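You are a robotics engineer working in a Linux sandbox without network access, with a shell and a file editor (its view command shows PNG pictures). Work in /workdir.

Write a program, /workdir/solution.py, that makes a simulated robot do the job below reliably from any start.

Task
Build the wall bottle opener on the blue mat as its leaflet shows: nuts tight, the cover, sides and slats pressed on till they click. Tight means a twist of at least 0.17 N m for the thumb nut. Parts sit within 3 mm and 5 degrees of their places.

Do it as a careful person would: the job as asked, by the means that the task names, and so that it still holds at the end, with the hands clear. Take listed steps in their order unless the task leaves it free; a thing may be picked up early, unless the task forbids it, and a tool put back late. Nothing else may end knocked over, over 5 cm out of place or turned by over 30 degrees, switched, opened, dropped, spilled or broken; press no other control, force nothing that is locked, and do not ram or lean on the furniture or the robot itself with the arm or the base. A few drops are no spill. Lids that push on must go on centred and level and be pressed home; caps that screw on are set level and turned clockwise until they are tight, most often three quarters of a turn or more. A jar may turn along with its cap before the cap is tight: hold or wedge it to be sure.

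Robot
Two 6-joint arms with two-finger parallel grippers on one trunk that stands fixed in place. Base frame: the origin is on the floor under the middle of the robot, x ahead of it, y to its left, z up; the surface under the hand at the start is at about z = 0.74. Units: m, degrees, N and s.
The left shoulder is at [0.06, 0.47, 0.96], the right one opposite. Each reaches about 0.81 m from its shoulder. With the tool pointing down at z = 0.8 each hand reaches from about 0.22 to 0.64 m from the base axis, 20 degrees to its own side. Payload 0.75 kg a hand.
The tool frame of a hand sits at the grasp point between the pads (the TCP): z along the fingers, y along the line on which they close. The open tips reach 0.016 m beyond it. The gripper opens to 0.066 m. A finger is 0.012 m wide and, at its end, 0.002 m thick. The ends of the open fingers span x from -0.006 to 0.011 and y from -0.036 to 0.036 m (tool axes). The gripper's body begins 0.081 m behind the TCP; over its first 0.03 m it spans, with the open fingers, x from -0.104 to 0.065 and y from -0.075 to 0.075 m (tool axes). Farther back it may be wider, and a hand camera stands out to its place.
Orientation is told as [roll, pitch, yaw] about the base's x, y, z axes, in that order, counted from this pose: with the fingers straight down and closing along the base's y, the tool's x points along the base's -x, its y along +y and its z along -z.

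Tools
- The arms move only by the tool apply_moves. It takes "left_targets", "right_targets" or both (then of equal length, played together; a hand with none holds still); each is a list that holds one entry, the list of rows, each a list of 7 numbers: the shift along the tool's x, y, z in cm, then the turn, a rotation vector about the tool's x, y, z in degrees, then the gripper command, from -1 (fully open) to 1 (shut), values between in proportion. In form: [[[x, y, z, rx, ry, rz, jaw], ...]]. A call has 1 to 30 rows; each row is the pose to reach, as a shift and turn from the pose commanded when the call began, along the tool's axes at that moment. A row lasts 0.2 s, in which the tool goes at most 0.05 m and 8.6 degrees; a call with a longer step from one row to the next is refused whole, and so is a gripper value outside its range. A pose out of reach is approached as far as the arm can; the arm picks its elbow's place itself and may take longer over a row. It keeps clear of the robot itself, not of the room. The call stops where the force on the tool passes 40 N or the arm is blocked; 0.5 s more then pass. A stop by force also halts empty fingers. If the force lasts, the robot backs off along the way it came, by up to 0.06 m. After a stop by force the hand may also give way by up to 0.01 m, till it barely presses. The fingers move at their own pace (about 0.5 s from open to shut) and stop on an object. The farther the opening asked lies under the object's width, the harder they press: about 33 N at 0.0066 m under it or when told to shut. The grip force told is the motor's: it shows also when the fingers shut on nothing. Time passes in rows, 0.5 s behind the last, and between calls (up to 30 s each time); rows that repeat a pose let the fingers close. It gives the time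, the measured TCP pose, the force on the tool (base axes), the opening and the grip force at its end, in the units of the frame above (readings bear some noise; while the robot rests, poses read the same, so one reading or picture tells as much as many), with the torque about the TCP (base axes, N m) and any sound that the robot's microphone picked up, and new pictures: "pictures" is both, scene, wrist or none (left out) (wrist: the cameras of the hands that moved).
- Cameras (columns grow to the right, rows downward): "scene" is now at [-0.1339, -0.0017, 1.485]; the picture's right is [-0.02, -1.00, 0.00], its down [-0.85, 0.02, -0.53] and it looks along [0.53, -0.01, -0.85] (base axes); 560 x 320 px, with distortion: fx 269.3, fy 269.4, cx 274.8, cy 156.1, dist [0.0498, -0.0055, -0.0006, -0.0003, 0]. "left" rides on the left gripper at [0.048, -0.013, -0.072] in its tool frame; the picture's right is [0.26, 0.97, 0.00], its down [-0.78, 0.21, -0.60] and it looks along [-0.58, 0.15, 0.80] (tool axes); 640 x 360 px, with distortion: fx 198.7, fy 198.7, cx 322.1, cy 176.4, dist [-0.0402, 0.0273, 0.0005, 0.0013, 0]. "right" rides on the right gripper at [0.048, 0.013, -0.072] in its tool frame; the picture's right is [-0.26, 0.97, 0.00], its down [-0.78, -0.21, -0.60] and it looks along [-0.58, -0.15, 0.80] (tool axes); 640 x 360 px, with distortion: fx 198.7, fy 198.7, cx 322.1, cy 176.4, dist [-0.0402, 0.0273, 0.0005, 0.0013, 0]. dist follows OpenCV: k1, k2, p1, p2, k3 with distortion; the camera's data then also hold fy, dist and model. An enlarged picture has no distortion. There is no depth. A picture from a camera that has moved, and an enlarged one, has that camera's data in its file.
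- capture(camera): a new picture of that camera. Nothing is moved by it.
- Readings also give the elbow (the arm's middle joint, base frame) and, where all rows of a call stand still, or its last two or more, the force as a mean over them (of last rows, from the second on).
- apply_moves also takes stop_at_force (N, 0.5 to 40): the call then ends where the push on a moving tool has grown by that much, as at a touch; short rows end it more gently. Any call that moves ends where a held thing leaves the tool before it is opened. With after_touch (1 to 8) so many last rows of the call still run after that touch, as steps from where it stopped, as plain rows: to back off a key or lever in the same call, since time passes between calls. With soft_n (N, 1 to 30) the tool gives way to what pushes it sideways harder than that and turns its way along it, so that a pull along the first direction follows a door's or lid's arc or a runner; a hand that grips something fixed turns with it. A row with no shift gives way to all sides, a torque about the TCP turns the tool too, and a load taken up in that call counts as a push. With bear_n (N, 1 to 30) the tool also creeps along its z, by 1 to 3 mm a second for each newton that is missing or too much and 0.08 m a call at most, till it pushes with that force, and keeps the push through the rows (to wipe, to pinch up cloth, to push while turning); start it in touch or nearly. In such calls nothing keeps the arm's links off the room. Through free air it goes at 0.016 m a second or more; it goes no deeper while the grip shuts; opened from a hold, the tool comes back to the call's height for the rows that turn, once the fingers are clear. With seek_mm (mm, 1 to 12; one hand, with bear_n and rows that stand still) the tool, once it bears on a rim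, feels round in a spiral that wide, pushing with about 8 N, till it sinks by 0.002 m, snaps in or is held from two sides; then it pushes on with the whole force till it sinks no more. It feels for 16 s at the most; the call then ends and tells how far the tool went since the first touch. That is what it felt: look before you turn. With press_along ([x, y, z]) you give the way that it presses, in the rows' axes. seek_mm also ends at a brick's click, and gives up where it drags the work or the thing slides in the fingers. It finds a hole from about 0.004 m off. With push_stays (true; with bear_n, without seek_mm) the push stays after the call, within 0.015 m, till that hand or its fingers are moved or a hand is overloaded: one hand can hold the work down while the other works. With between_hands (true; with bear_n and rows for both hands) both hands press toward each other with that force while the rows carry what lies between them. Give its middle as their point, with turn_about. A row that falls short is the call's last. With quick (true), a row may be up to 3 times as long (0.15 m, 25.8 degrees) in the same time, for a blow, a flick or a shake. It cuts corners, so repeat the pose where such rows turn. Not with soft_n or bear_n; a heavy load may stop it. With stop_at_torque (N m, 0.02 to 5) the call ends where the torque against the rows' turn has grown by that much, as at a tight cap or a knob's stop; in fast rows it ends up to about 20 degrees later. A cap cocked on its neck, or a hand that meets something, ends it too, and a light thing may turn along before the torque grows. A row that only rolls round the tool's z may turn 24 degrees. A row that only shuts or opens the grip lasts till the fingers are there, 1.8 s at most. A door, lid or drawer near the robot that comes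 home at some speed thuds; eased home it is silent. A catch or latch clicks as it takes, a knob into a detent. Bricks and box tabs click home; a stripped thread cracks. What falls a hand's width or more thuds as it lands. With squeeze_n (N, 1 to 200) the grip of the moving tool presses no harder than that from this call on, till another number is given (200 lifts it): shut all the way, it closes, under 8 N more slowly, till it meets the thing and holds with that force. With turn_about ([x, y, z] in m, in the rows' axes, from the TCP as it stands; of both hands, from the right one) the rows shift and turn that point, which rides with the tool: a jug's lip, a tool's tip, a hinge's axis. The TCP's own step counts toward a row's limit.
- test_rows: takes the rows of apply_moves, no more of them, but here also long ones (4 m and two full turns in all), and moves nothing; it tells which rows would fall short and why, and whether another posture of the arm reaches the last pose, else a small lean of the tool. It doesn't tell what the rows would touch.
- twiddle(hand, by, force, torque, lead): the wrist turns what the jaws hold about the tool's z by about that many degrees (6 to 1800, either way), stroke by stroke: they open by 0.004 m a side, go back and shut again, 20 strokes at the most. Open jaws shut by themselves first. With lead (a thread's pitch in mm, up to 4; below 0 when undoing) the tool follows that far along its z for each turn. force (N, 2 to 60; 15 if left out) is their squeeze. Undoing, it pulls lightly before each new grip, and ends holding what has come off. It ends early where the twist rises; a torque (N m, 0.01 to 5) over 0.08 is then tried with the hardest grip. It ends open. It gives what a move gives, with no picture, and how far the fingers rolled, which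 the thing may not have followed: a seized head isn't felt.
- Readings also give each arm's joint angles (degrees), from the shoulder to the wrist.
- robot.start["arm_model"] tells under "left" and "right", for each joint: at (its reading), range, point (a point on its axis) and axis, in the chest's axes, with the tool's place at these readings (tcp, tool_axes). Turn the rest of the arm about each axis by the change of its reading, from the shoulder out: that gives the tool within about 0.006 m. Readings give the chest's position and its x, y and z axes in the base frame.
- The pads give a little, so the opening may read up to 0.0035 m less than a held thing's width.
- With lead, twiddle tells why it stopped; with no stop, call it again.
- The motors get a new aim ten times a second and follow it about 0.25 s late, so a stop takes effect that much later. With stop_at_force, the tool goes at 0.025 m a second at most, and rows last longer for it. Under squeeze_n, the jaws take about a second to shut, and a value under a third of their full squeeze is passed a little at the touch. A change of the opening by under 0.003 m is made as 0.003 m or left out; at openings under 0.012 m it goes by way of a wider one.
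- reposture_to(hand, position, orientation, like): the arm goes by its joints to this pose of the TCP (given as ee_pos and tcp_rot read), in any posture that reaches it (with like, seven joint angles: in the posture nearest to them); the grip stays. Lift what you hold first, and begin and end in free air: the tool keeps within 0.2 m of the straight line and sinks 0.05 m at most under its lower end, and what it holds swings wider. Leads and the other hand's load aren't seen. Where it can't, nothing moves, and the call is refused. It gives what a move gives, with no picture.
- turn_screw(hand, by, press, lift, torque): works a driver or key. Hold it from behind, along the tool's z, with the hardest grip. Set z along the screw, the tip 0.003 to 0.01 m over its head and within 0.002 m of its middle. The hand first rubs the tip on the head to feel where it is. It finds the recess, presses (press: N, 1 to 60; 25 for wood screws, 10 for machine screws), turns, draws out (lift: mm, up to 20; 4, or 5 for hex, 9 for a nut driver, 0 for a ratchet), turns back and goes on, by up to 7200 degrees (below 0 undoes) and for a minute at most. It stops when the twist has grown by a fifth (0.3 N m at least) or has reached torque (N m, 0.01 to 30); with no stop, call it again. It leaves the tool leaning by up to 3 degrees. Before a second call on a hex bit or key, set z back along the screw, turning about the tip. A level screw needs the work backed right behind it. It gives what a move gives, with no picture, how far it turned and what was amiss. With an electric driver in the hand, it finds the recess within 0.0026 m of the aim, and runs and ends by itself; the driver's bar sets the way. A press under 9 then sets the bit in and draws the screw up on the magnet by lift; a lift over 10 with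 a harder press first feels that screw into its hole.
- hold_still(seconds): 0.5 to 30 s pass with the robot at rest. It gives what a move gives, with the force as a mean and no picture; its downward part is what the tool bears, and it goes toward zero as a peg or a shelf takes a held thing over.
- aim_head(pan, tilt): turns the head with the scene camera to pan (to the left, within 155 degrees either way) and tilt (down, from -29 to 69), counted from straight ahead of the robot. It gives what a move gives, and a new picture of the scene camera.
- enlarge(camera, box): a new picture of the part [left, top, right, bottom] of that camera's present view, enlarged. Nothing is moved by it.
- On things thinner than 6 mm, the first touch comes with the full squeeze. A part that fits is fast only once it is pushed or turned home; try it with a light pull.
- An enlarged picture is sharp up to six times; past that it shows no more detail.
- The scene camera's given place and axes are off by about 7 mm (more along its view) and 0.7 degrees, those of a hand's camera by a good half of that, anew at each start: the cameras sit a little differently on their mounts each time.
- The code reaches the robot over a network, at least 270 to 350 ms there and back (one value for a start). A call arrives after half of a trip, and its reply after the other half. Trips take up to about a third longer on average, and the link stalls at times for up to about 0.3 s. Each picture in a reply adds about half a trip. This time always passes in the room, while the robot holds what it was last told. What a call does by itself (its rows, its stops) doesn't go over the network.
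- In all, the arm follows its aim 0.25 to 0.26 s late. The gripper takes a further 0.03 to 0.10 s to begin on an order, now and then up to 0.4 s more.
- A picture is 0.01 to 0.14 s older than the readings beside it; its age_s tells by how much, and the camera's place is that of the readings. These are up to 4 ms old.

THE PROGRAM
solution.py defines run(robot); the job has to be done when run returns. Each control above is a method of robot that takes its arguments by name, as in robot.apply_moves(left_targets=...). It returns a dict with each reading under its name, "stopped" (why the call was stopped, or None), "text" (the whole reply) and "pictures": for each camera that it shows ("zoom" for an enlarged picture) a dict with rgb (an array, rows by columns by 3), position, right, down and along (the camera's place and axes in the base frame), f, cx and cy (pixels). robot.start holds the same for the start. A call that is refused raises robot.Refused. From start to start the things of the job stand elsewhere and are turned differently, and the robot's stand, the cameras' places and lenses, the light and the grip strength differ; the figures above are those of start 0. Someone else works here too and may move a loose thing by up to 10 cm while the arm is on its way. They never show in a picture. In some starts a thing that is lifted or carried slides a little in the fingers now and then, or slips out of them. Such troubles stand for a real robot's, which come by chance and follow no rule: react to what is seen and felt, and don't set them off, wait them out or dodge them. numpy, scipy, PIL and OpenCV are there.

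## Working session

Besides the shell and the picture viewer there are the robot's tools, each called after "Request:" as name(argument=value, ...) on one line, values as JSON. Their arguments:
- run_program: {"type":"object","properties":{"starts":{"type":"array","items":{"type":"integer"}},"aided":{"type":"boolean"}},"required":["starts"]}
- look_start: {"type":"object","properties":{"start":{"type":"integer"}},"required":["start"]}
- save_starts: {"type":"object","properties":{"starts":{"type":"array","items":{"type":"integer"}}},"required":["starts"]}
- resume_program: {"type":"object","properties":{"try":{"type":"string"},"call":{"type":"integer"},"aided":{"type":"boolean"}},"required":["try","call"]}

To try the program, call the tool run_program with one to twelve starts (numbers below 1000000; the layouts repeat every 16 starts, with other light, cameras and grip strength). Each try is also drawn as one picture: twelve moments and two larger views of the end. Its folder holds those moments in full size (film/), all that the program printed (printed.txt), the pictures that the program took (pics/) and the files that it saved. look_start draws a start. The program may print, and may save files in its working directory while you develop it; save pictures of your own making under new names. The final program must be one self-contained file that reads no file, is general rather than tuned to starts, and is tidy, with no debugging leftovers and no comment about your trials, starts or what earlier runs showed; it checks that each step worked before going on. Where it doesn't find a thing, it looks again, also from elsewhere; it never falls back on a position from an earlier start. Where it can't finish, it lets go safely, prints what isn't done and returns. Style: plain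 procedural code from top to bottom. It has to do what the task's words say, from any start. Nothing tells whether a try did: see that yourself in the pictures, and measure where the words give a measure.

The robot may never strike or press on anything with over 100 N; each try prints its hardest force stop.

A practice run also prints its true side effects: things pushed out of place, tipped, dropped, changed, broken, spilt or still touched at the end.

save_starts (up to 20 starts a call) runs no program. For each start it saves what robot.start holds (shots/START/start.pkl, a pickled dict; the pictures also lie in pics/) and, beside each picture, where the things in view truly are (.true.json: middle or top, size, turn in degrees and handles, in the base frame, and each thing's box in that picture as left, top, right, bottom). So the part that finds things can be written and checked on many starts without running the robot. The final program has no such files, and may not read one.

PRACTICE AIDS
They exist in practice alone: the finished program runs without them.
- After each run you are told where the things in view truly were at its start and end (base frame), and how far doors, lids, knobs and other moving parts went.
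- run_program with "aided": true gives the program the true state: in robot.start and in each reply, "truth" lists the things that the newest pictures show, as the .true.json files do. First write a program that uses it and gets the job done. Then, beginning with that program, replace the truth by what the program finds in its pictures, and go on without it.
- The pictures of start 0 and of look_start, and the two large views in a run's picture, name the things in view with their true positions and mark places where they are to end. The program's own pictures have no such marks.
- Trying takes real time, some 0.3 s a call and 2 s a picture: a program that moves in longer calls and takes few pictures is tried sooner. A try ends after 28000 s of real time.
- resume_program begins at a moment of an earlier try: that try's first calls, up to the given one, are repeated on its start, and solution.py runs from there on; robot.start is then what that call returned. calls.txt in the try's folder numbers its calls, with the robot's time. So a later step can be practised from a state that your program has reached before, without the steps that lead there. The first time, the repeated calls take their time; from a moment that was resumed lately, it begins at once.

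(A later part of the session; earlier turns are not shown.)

View /workdir/v/x.png

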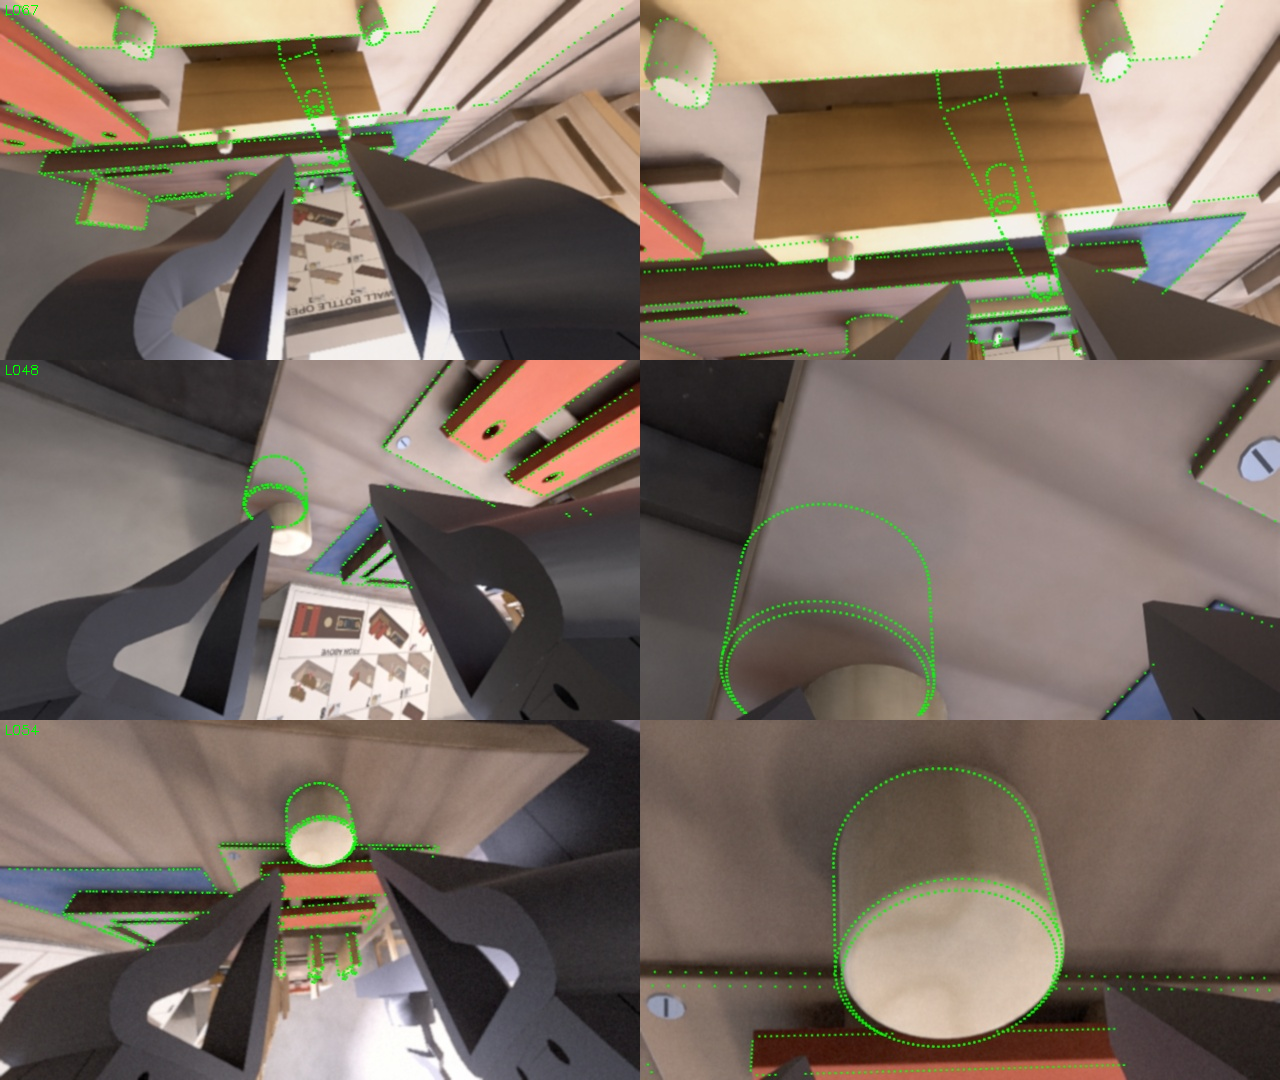

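```bash
cd /workdir; wc -l src/*.py; cat src/a_geometry.py src/b_vision.py
```

```text
   270 src/a_geometry.py
   180 src/b_vision.py
   252 src/c_find.py
   197 src/d_arms.py
   412 src/e_plan.py
   169 src/f_look.py
   498 src/g_skills.py
    83 src/h_run.py
  2061 total
"""Builds the wall bottle opener on the blue mat, in the order of its leaflet.

Things are found and measured by fitting the edges of their shapes to the pictures. Each picture of
a hand camera also teaches the program how that arm's true pose differs from its readings.
Lengths are in metres and angles in radians; only the shapes are given in millimetres.
"""
import contextlib
import itertools

import cv2
import numpy as np
from scipy.spatial import ConvexHull
from scipy.spatial.transform import Rotation

MM = 0.001
DEG = np.pi / 180
TABLE = 0.74
UP = np.array([0.0, 0.0, 1.0])
HANDS = ('left', 'right')


# ---------------------------------------------------------------- rigid motions

def pose(turn=np.eye(3), place=(0, 0, 0)):
    out = np.zeros(np.broadcast_shapes(np.shape(turn)[:-2], np.shape(place)[:-1]) + (4, 4))
    out[..., :3, :3], out[..., :3, 3], out[..., 3, 3] = turn, place, 1
    return out


def rotation(vector):
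    return Rotation.from_rotvec(vector).as_matrix()


def about(axis, angle):
    """Rotation matrices about the x, y or z axis (0, 1, 2), for one angle or an array of them."""
    i, j = (axis + 1) % 3, (axis + 2) % 3
    out = np.zeros(np.shape(angle) + (3, 3))
    out[..., axis, axis] = 1
    out[..., i, i] = out[..., j, j] = np.cos(angle)
    out[..., j, i], out[..., i, j] = np.sin(angle), -np.sin(angle)
    return out


def flat(x, y, z, yaw=0.0):
    return pose(about(2, yaw), (x, y, z))


def raised(frame, height):
    return flat(0, 0, height) @ frame


def invert(frame):
    back = np.swapaxes(frame[..., :3, :3], -1, -2)
    return pose(back, -(back @ frame[..., :3, 3:])[..., 0])


def carry(frame, points):
    return points @ frame[:3, :3].T + frame[:3, 3]


def twisted(frame, twist, pivot=None):
    """The frame shifted by twist[:3] and turned by twist[3:] about the pivot (its origin if none)."""
    pivot = frame[:3, 3] if pivot is None else pivot
    turn = rotation(twist[3:])
    return pose(turn @ frame[:3, :3], pivot + turn @ (frame[:3, 3] - pivot) + twist[:3])


def difference(start, end):
    """The twist that takes start to end."""
    turn = Rotation.from_matrix(end[:3, :3] @ start[:3, :3].T).as_rotvec()
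    return np.r_[end[:3, 3] - start[:3, 3], turn]


def size(vector):
    return float(np.linalg.norm(vector))


def yaw_of(frame):
    return np.arctan2(frame[1, 0], frame[0, 0])


def spread(shift=0.0, height=0.0, tilt=0.0, yaw=0.0):
    """Columns of twists, each as large as the doubt about a pose in that direction."""
    sizes = np.array([shift, shift, height, tilt, tilt, yaw])
    return np.diag(sizes)[:, sizes > 0]


# ---------------------------------------------------------------- shapes

def straight_edge(start, end, normals, gap):
    start, end = np.array(start, float), np.array(end, float)
    length = size(end - start)
    count = max(1, round(length / gap))
    along = (end - start) / length
    points = start + np.outer(0.7 + (np.arange(count) + 0.5) / count * (length - 1.4), along)
    return np.hstack([points, np.tile(np.r_[along, normals[0], normals[1]], (count, 1))])


def round_edge(x, y, radius, z, slopes, gap):
    """A circle between two faces, whose normals rise by these slopes (degrees) from straight outward."""
    angle = np.linspace(0, 2 * np.pi, max(14, round(8 * radius / gap)), endpoint=False)
    out = np.column_stack([np.cos(angle), np.sin(angle), 0 * angle])
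    normals = [out * np.cos(slope * DEG) + UP * np.sin(slope * DEG) for slope in slopes]
    return np.hstack([out * radius + (x, y, z), np.cross(UP, out), *normals])


def box_edges(low, high, top_only, gap):
    edges = []
    for i, a, b in np.ndindex(3, 2, 2):
        j, k = (i + 1) % 3, (i + 2) % 3
        start = low.copy()
        start[j], start[k] = (low, high)[a][j], (low, high)[b][k]
        end = start.copy()
        end[i] = high[i]
        if not top_only:
            edges.append(straight_edge(start, end, (np.eye(3)[j] * (2 * a - 1), np.eye(3)[k] * (2 * b - 1)), gap))
        elif i < 2 and start[2] == high[2]:
            edges.append(straight_edge(start, end, (UP, UP), gap))
    return edges


def make_shape(*pieces, gap=1.2):
    """Edge points and convex solids of a list of pieces.

    box: a solid with slightly rounded edges; block: one without; rim: only the top edges of a box; rod: an upright
    cylinder with chamfers at its foot and head; hole: a circle on a face that looks up or down;
    wire: one edge; hull: a solid round points.
    """
    edges, rods, corners = [np.zeros((0, 12))], [], []
    for kind, *numbers in pieces:
        numbers = np.array(numbers, float)
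        if kind in ('box', 'block', 'rim'):
            low, high = numbers[0::2], numbers[1::2]
            if kind != 'block':
                inset = 0.17 * (kind == 'box')
                edges += box_edges(low + inset, high - inset, kind == 'rim', gap)
            if kind != 'rim':
                corners.append(np.array([np.where(pick, high, low) for pick in np.ndindex(2, 2, 2)]))
        elif kind == 'rod':
            x, y, radius, low, high, foot, head = numbers
            circles = [(radius, low + foot, (0, -45 if foot else -90)), (radius, high - head, (0, 45 if head else 90))]
            circles += [(radius - head, high, (45, 90))] if head else []
            edges += [round_edge(x, y, *circle, gap) for circle in circles]
            rods.append(np.array([x, y, radius, low + foot, high - head]) * MM)
            ring = about(2, np.arange(12) * np.pi / 6) @ (radius, 0, 0)
            corners.append(np.vstack([ring + (x, y, low), ring + (x, y, high)]))
        elif kind == 'hole':
            edges.append(round_edge(*numbers[:4], [90 * numbers[4]] * 2, gap))
        elif kind == 'wire':
            edges.append(straight_edge(*numbers, (UP, -UP), gap))
        else:
            corners.append(numbers)
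    edges = np.vstack(edges)
    edges[:, :3] *= MM
    solids = [(np.unique(ConvexHull(c * MM).equations.round(7), axis=0), c.min(0) * MM, c.max(0) * MM) for c in corners]
    every = np.vstack(corners) * MM
    return {'edges': edges, 'gap': gap * MM, 'rods': rods, 'solids': solids, 'corners': every,
            'middle': (every.min(0) + every.max(0)) / 2, 'radius': size(np.ptp(every, axis=0)) / 2}


def both_faces(x, y, radius, top):
    return ('hole', x, y, radius, top, 1), ('hole', x, y, radius, 0, -1)


RACK_TOP, SLOT_DEPTH = 0.018, 0.0115
SHAPES = {
    'bench': make_shape(
        ('rim', -75, 75, -180, 180, 0, 2), ('box', -255, -95, -205, 215, 0, 4),
        ('block', -75, 75, -180, 180, -9, 2),
        ('block', -250, -100, 167, 177, 0, 12), ('block', -250, -100, 113, 123, 0, 12),
        ('block', -153, -143, -200, -80, 0, 12), ('block', -207, -197, -200, -80, 0, 12),
        ('block', -242, -106, -46, 46, 0, 18), gap=3),
    'board': make_shape(
        ('box', -165, 165, -56, 56, 0, 19.9), ('rim', 142.7, 151.6, -36.7, 36.7, 0, 19.8),
        ('rim', 77.5, 138.5, 36.7, 49.3, 0, 19.8), ('rim', 77.5, 138.5, -49.3, -36.7, 0, 19.8),
        ('rod', 16, 0, 13.3, 20, 28, 0, 1), ('hole', 16, 0, 10.6, 28, 1),
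        ('rod', -135, 0, 2.7, 20, 49, 0, 0), ('rod', -45, 0, 2.7, 20, 49, 0, 0), gap=2),
    'plinth': make_shape(('box', -64, 64, -26, 26, 0, 10), *both_faces(-45, 0, 3.5, 10), *both_faces(45, 0, 3.5, 10)),
    'opener': make_shape(
        ('box', -58, 58, -21, 21, 0, 5), *both_faces(-45, 0, 3.5, 5), *both_faces(45, 0, 3.5, 5),
        ('hull', (-23, -5, 5), (-23, 5, 5), *[(x, y, z) for x, w, h in ((-12, 16, 16), (9, 19, 21))
                                              for y, z in ((-w, 5), (-0.65 * w, h), (0.65 * w, h), (w, 5))]),
        ('rim', 20, 24, -12.5, 12.5, 5, 12), ('block', 20, 24, -12.5, 12.5, 5, 12)),
    'nut': make_shape(('rod', 0, 0, 11.8, 8, 21, 0, 0), ('rod', 0, 0, 7.6, 0, 8, 0, 0), *both_faces(0, 0, 3, 21)),
    'slug': make_shape(('rod', 0, 0, 10, 0, 20, 1, 1)),
    'cover': make_shape(('rod', 0, 0, 18, 0, 26, 0, 1), ('hole', 0, 0, 13.6, 0, -1)),
    'bottom': make_shape(('box', -36, 36, -4, 4, 0, 49)),
    'side': make_shape(('box', -48, 48, -6, 6, 9.3, 52), ('box', -30, 30, -6, 6, 0, 9.3),
                       ('rod', -29, 0, 3, 52, 61, 0, 1), ('rod', 29, 0, 3, 52, 61, 0, 1)),
    'slat': make_shape(('box', -17, 17, -54, 54, 0, 10), *both_faces(0, -43, 3.3, 10), *both_faces(0, 43, 3.3, 10)),
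}

# What else stands on the table, seen from the mat's middle: the next kit and the leaflet.
SURROUNDINGS = make_shape(
    ('block', -295, 600, -268, 900, -40, 0), ('block', -257, 85, 243, 700, -9, 4),
    ('block', -88, 28, 246, 520, 0, 26), ('block', -126, 66, 257, 335, 20, 127), ('block', -99, 41, 335, 470, 0, 80),
    ('hull', *[(x, y, z) for y in (257, 335) for x, z in ((-102, 125), (42, 125), (-57, 262), (-3, 262))]),
    ('block', -215, -185, 262, 480, 0, 88),
    ('hull', *[(x, y, z) for y in (-240, 240) for x, z in ((160, 0), (400, 0), (250, 270), (400, 270))]))

# One finger in the tool's frame, with y counted from its gripping face.
FINGER_WIRES = [((4.85, -0.1, 16), (-4.85, -0.1, 16)), ((-5, 0, 15), (-17.7, 3.5, -20)), ((5.15, 3.4, 15), (12.3, 18.4, -20)),
                ((-0.9, 2.1, -3), (4.6, 4.7, -30)), ((-1.6, 2, -3), (-11.2, 4.7, -30))]
FINGER_HULLS = [[(x, y, z) for x, z, inner, outer in ((5, 16, 0, 3), (-5, 16, 0, 3), (16.2, -38, 5.6, 26.3), (-24.4, -38, 5.6, 26.3))
                 for y in (inner, outer)],
                [(x, y, z) for y in (6, 31) for x, z in ((16, -39), (25, -51), (26.5, -58), (24, -66), (28, -85), (-28, -85), (-25, -39))]]


def finger_shape(opening):
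    """Both fingers in the tool's frame, at this opening."""
    pieces = []
    for side in (-1, 1):
        def at(*points):
            return [(x, side * (opening / 2 / MM + y), z) for x, y, z in points]
        pieces += [('wire', *at(*wire)) for wire in FINGER_WIRES]
        pieces += [('hull', *at(*hull)) for hull in FINGER_HULLS]
    return make_shape(*pieces)


def outline(shape, eye):
    """Points and directions of those edges of a shape that face the eye, all in the shape's frame."""
    edges = shape['edges']
    ray = eye - edges[:, :3]
    facing = ((ray * edges[:, 6:9]).sum(1) > 0) | ((ray * edges[:, 9:]).sum(1) > 0)
    parts, shown = [edges[:, :6]], [facing]
    for x, y, radius, low, high in shape['rods']:
        away = np.hypot(eye[0] - x, eye[1] - y)
        heights = np.linspace(low + MM, high - MM, max(2, round((high - low) / shape['gap'])))
        for side in (-1, 1):
            angle = np.arctan2(eye[1] - y, eye[0] - x) + side * np.arccos(min(1, radius / away))
            line = np.tile([x + radius * np.cos(angle), y + radius * np.sin(angle), 0, 0, 0, 1], (len(heights), 1))
            line[:, 2] = heights
            parts.append(line)
            shown.append(np.full(len(heights), away > 1.3 * radius))
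    index = np.nonzero(np.concatenate(shown))[0]
    edges = np.vstack(parts)[index]
    return edges[:, :3], edges[:, 3:], index


def hidden(points, eye, body):
    """Which points the body hides from the eye."""
    back = invert(body['pose'])
    eye = carry(back, eye)
    rays = carry(back, points) - eye
    out = np.zeros(len(points), bool)
    for planes, _, _ in body['shape']['solids']:
        rate = rays @ planes[:, :3].T + 1e-12
        share = -(planes[:, :3] @ eye + planes[:, 3] + 0.0008) / rate
        out |= np.where(rate < 0, share, 0).max(1) < np.minimum(np.where(rate > 0, share, 1).min(1), 1)
    return out


def distance(points, bodies, limit=0.07):
    """How far each point is from the nearest body, up to the limit; below zero inside one."""
    every = points.reshape(-1, 3)
    out = np.full(len(every), limit)
    for body in bodies:
        local = carry(invert(body['pose']), every)
        shape = body['shape']
        around = np.nonzero(((local - shape['middle']) ** 2).sum(1) < (shape['radius'] + limit) ** 2)[0]
        local = local[around]
        for planes, low, high in shape['solids']:
            outside = np.linalg.norm(np.maximum(np.maximum(low - local, local - high), 0), axis=1)
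            near = outside < out[around]
            depth = (local[near] @ planes[:, :3].T + planes[:, 3]).max(1)
            depth = np.where(depth > 0, np.maximum(depth, outside[near]), depth)
            out[around[near]] = np.minimum(out[around[near]], depth)
    return out.reshape(points.shape[:-1])


# ---------------------------------------------------------------- fitting shapes to pictures

# Rounds of a fit: how far edges are looked for, and how far off they may lie in each step (pixels).
ROUNDS = ((8, (4, 3, 2.5)), (6, (2.5, 2, 1.5)), (4, (1.2, 1, 1)))
FINER = ROUNDS[1:]
CHANCE = np.random.default_rng(0)


def picture_of(raw):
    axes = Rotation.from_matrix(np.column_stack([raw['right'], raw['down'], raw['along']])).as_matrix()
    return {'pose': pose(axes, raw['position']), 'focal': np.array([raw['f'], raw.get('fy', raw['f'])]),
            'centre': np.array([raw['cx'], raw['cy']]), 'lens': raw.get('dist', [0] * 5),
            'image': cv2.GaussianBlur(raw['rgb'].astype(np.float32), (0, 0), 0.7)}


def project(picture, points):
    local = carry(invert(picture['pose']), points)
    depth = np.maximum(local[..., 2], 1e-4)
    x, y = np.clip(local[..., 0] / depth, -2.2, 2.2), np.clip(local[..., 1] / depth, -2.2, 2.2)
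    k1, k2, p1, p2, k3 = picture['lens']
    r = x * x + y * y
    scale = 1 + r * (k1 + r * (k2 + r * k3))
    bent = np.stack([x * scale + 2 * p1 * x * y + p2 * (r + 2 * x * x),
                     y * scale + p1 * (r + 2 * y * y) + 2 * p2 * x * y], -1)
    return bent * picture['focal'] + picture['centre'], depth


def in_frame(picture, pixels, depth, border=4):
    height, width = picture['image'].shape[:2]
    return (depth > 0.02) & (pixels > border).all(-1) & (pixels < (width - 1 - border, height - 1 - border)).all(-1)


def edge_samples(picture, bodies, screens=(), spacing=5):
    """Evenly spaced edge points of the bodies that the picture should show, past the screens."""
    eye = picture['pose'][:3, 3]
    columns = []
    for number, body in enumerate(bodies):
        points, along, index = outline(body['shape'], carry(invert(body['pose']), eye))
        columns.append((carry(body['pose'], points), along @ body['pose'][:3, :3].T * body['shape']['gap'],
                        index, np.full(len(index), number)))
    points, along, index, owner = map(np.concatenate, zip(*columns))
    pixels, depth = project(picture, points)
    step = (project(picture, points + 0.05 * along)[0] - pixels) / 0.05
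    length = np.linalg.norm(step, axis=1) + 1e-9
    keep = np.nonzero(in_frame(picture, pixels, depth) & (index * 0.618 % 1 < length / spacing - 1e-6))[0]
    for body in [*bodies, *screens]:
        keep = keep[~hidden(points[keep], eye, body)]
    normal = step[keep, ::-1] * (1, -1) / length[keep, None]
    return {'point': points[keep], 'pixel': pixels[keep], 'normal': normal, 'depth': depth[keep],
            'owner': owner[keep], 'index': index[keep]}


def colours_at(picture, pixels):
    return cv2.remap(picture['image'], pixels.astype(np.float32), None, cv2.INTER_LINEAR, borderMode=cv2.BORDER_REPLICATE)


def edges_across(picture, samples, reach):
    """Places and strengths (0 to 1) of the picture's edges along each sample's normal."""
    pixel, normal = samples['pixel'][:, None], samples['normal'][:, None]
    if not len(pixel):
        return np.zeros((2, 0, 2 * reach + 1))
    line = pixel + np.arange(-reach - 2, reach + 3)[:, None] * normal
    colour = sum(colours_at(picture, line + side * normal[..., ::-1] * (-1, 1)) for side in (-1.3, 0, 1.3)) / 3
    change = np.linalg.norm(colour[:, 2:] - colour[:, :-2], axis=2) / 2
    before, here, after = change[:, :-2], change[:, 1:-1], change[:, 2:]
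    peak = (here > before) & (here >= after)
    place = np.arange(-reach, reach + 1) + 0.5 * peak * (before - after) / np.minimum(before - 2 * here + after, -1e-6)
    contrast = (here / (colour[:, 2:-2].mean(2) + 30)) ** 2
    return place, peak * contrast / (contrast + 0.04 ** 2)


def pixel_motion(picture, points, pivot, twists):
    """How the points move in the picture for each of the twists about the pivot."""
    local = carry(invert(picture['pose']), points)
    move = (twists[:3].T + np.cross(twists[3:].T, (points - pivot)[:, None])) @ picture['pose'][:3, :3]
    return (move[..., :2] - move[..., 2:] * (local[:, :2] / local[:, 2:])[:, None]) / local[:, 2:, None] * picture['focal']


def edge_maps(picture, blur):
    """Half-size maps of the edges' strength for twelve directions."""
    if 'edges' not in picture:
        image = picture['image']
        dx, dy = cv2.Sobel(image, -1, 1, 0) / 8, cv2.Sobel(image, -1, 0, 1) / 8
        xx, xy, yy = (dx * dx).sum(2), (dx * dy).sum(2), (dy * dy).sum(2)
        contrast = (xx + yy) / (image.mean(2) + 30) ** 2
        strength, angle = contrast / (contrast + 0.05 ** 2), np.arctan2(2 * xy, xx - yy)
        picture['edges'] = [cv2.pyrDown(strength * np.exp(6 * (np.cos(angle - k * np.pi / 6) - 1))) for k in range(12)]
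    if blur not in picture:
        picture[blur] = np.stack([cv2.GaussianBlur(layer, (0, 0), blur / 2) for layer in picture['edges']]) * (blur + 1) / 2
    return picture[blur]


def edge_support(maps, pixels, normals):
    """The mean of the maps over each row of pixels."""
    layer = np.round(np.arctan2(normals[:, 1], normals[:, 0]) / (np.pi / 12)).astype(int) % 12
    column = np.clip(pixels[..., 0] / 2 + 0.5, 0, maps.shape[2] - 1).astype(int)
    row = np.clip(pixels[..., 1] / 2 + 0.5, 0, maps.shape[1] - 1).astype(int)
    return maps[layer, row, column].mean(-1)


def mover(members, twists, pivot=None):
    """Bodies and pictures that move as one, and the doubt about their pose."""
    pivot = members[0]['pose'][:3, 3] if pivot is None else pivot
    return {'members': members, 'twists': twists, 'pivot': pivot.copy(), 'moved': np.zeros(twists.shape[1])}


def shift_mover(group, amount):
    twist = group['twists'] @ amount
    for member in group['members']:
        member['pose'] = twisted(member['pose'], twist, group['pivot'])
    group['pivot'] += twist[:3]
    group['moved'] += amount


def sample_motion(picture, bodies, samples, group):
    members = [id(member) for member in group['members']]
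    sense = np.array([id(body) in members for body in bodies], float) - (id(picture) in members)
    return pixel_motion(picture, samples['point'], group['pivot'], group['twists']) * sense[samples['owner'], None, None]


def rough_fit(picture, bodies, screens, group, again=True):
    """Moves a group to the best of many random poses within its doubt, then searches ever closer.

    After a long move it searches again from there.
    """
    samples = edge_samples(picture, bodies, screens, spacing=5 if len(bodies) == 1 else 11)
    if len(samples['pixel']) < 12:
        return
    motion = sample_motion(picture, bodies, samples, group)
    count = motion.shape[1]
    doubt = np.median(np.linalg.norm(motion, axis=(1, 2)))
    best, scatter = np.zeros(count), 1.3 * np.eye(count)
    for blur, tries in ((10, 2500), (6, 1500), (3, 600), (2, 300)):
        if blur > max(doubt, 3):
            continue
        maps, tries = edge_maps(picture, blur), tries * count // 6
        for _ in range(2):
            guesses = best + CHANCE.standard_normal((tries, count)) @ scatter.T
            guesses[0] = best
            pixels = samples['pixel'] + np.tensordot(guesses, motion, (1, 1))
            merit = edge_support(maps, pixels, samples['normal']) - 0.006 * ((guesses + group['moved']) ** 2).sum(1)
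            leaders = guesses[np.argsort(-merit)[:max(14, tries // 40)]]
            best = leaders[0]
            scatter = np.linalg.cholesky((leaders - best).T @ (leaders - best) / len(leaders) + 1e-4 * np.eye(count))
    shift_mover(group, best)
    if again and np.median(np.linalg.norm(best @ motion, axis=1)) > 12:
        rough_fit(picture, bodies, screens, group, False)


def fine_fit(pictures, bodies, screens, groups, rounds=ROUNDS):
    """Least-squares fit of the groups' poses. Notes in each body how many of its edge points were in
    view and how well they match, and in each group the doubt that is left."""
    ends = np.cumsum([0] + [len(group['moved']) for group in groups])
    for reach, widths in rounds:
        columns = []
        for picture in pictures:
            samples = edge_samples(picture, bodies, screens)
            motion = np.hstack([sample_motion(picture, bodies, samples, group) for group in groups])
            noise = np.hypot(1, 0.0003 * picture['focal'][0] / samples['depth'])
            columns.append(((motion * samples['normal'][:, None]).sum(2), noise, samples['owner'],
                            *edges_across(picture, samples, reach)))
        slope, noise, owner, place, strength = map(np.concatenate, zip(*columns))
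        moved = np.concatenate([group['moved'] for group in groups])
        step = np.zeros(len(moved))
        for width in widths:
            scale = np.maximum(width, 0.8 * noise)[:, None]
            merit = strength * np.exp(-0.5 * ((place - (slope @ step)[:, None]) / scale) ** 2)
            match = merit.max(1)
            weighted = slope.T * (0.5 * match / noise ** 2)
            doubt = np.linalg.inv(weighted @ slope + np.eye(len(moved)))
            step = doubt @ (weighted @ place[np.arange(len(place)), merit.argmax(1)] - moved)
        for group, first, last in zip(groups, ends, ends[1:]):
            shift_mover(group, step[first:last])
            group['doubt'] = doubt[first:last, first:last]
    for number, body in enumerate(bodies):
        body['seen'] = int((owner == number).sum())
        body['match'] = match[owner == number].sum() / max(body['seen'], 1)
    return match.sum() / max(len(match), 1), len(match)
```

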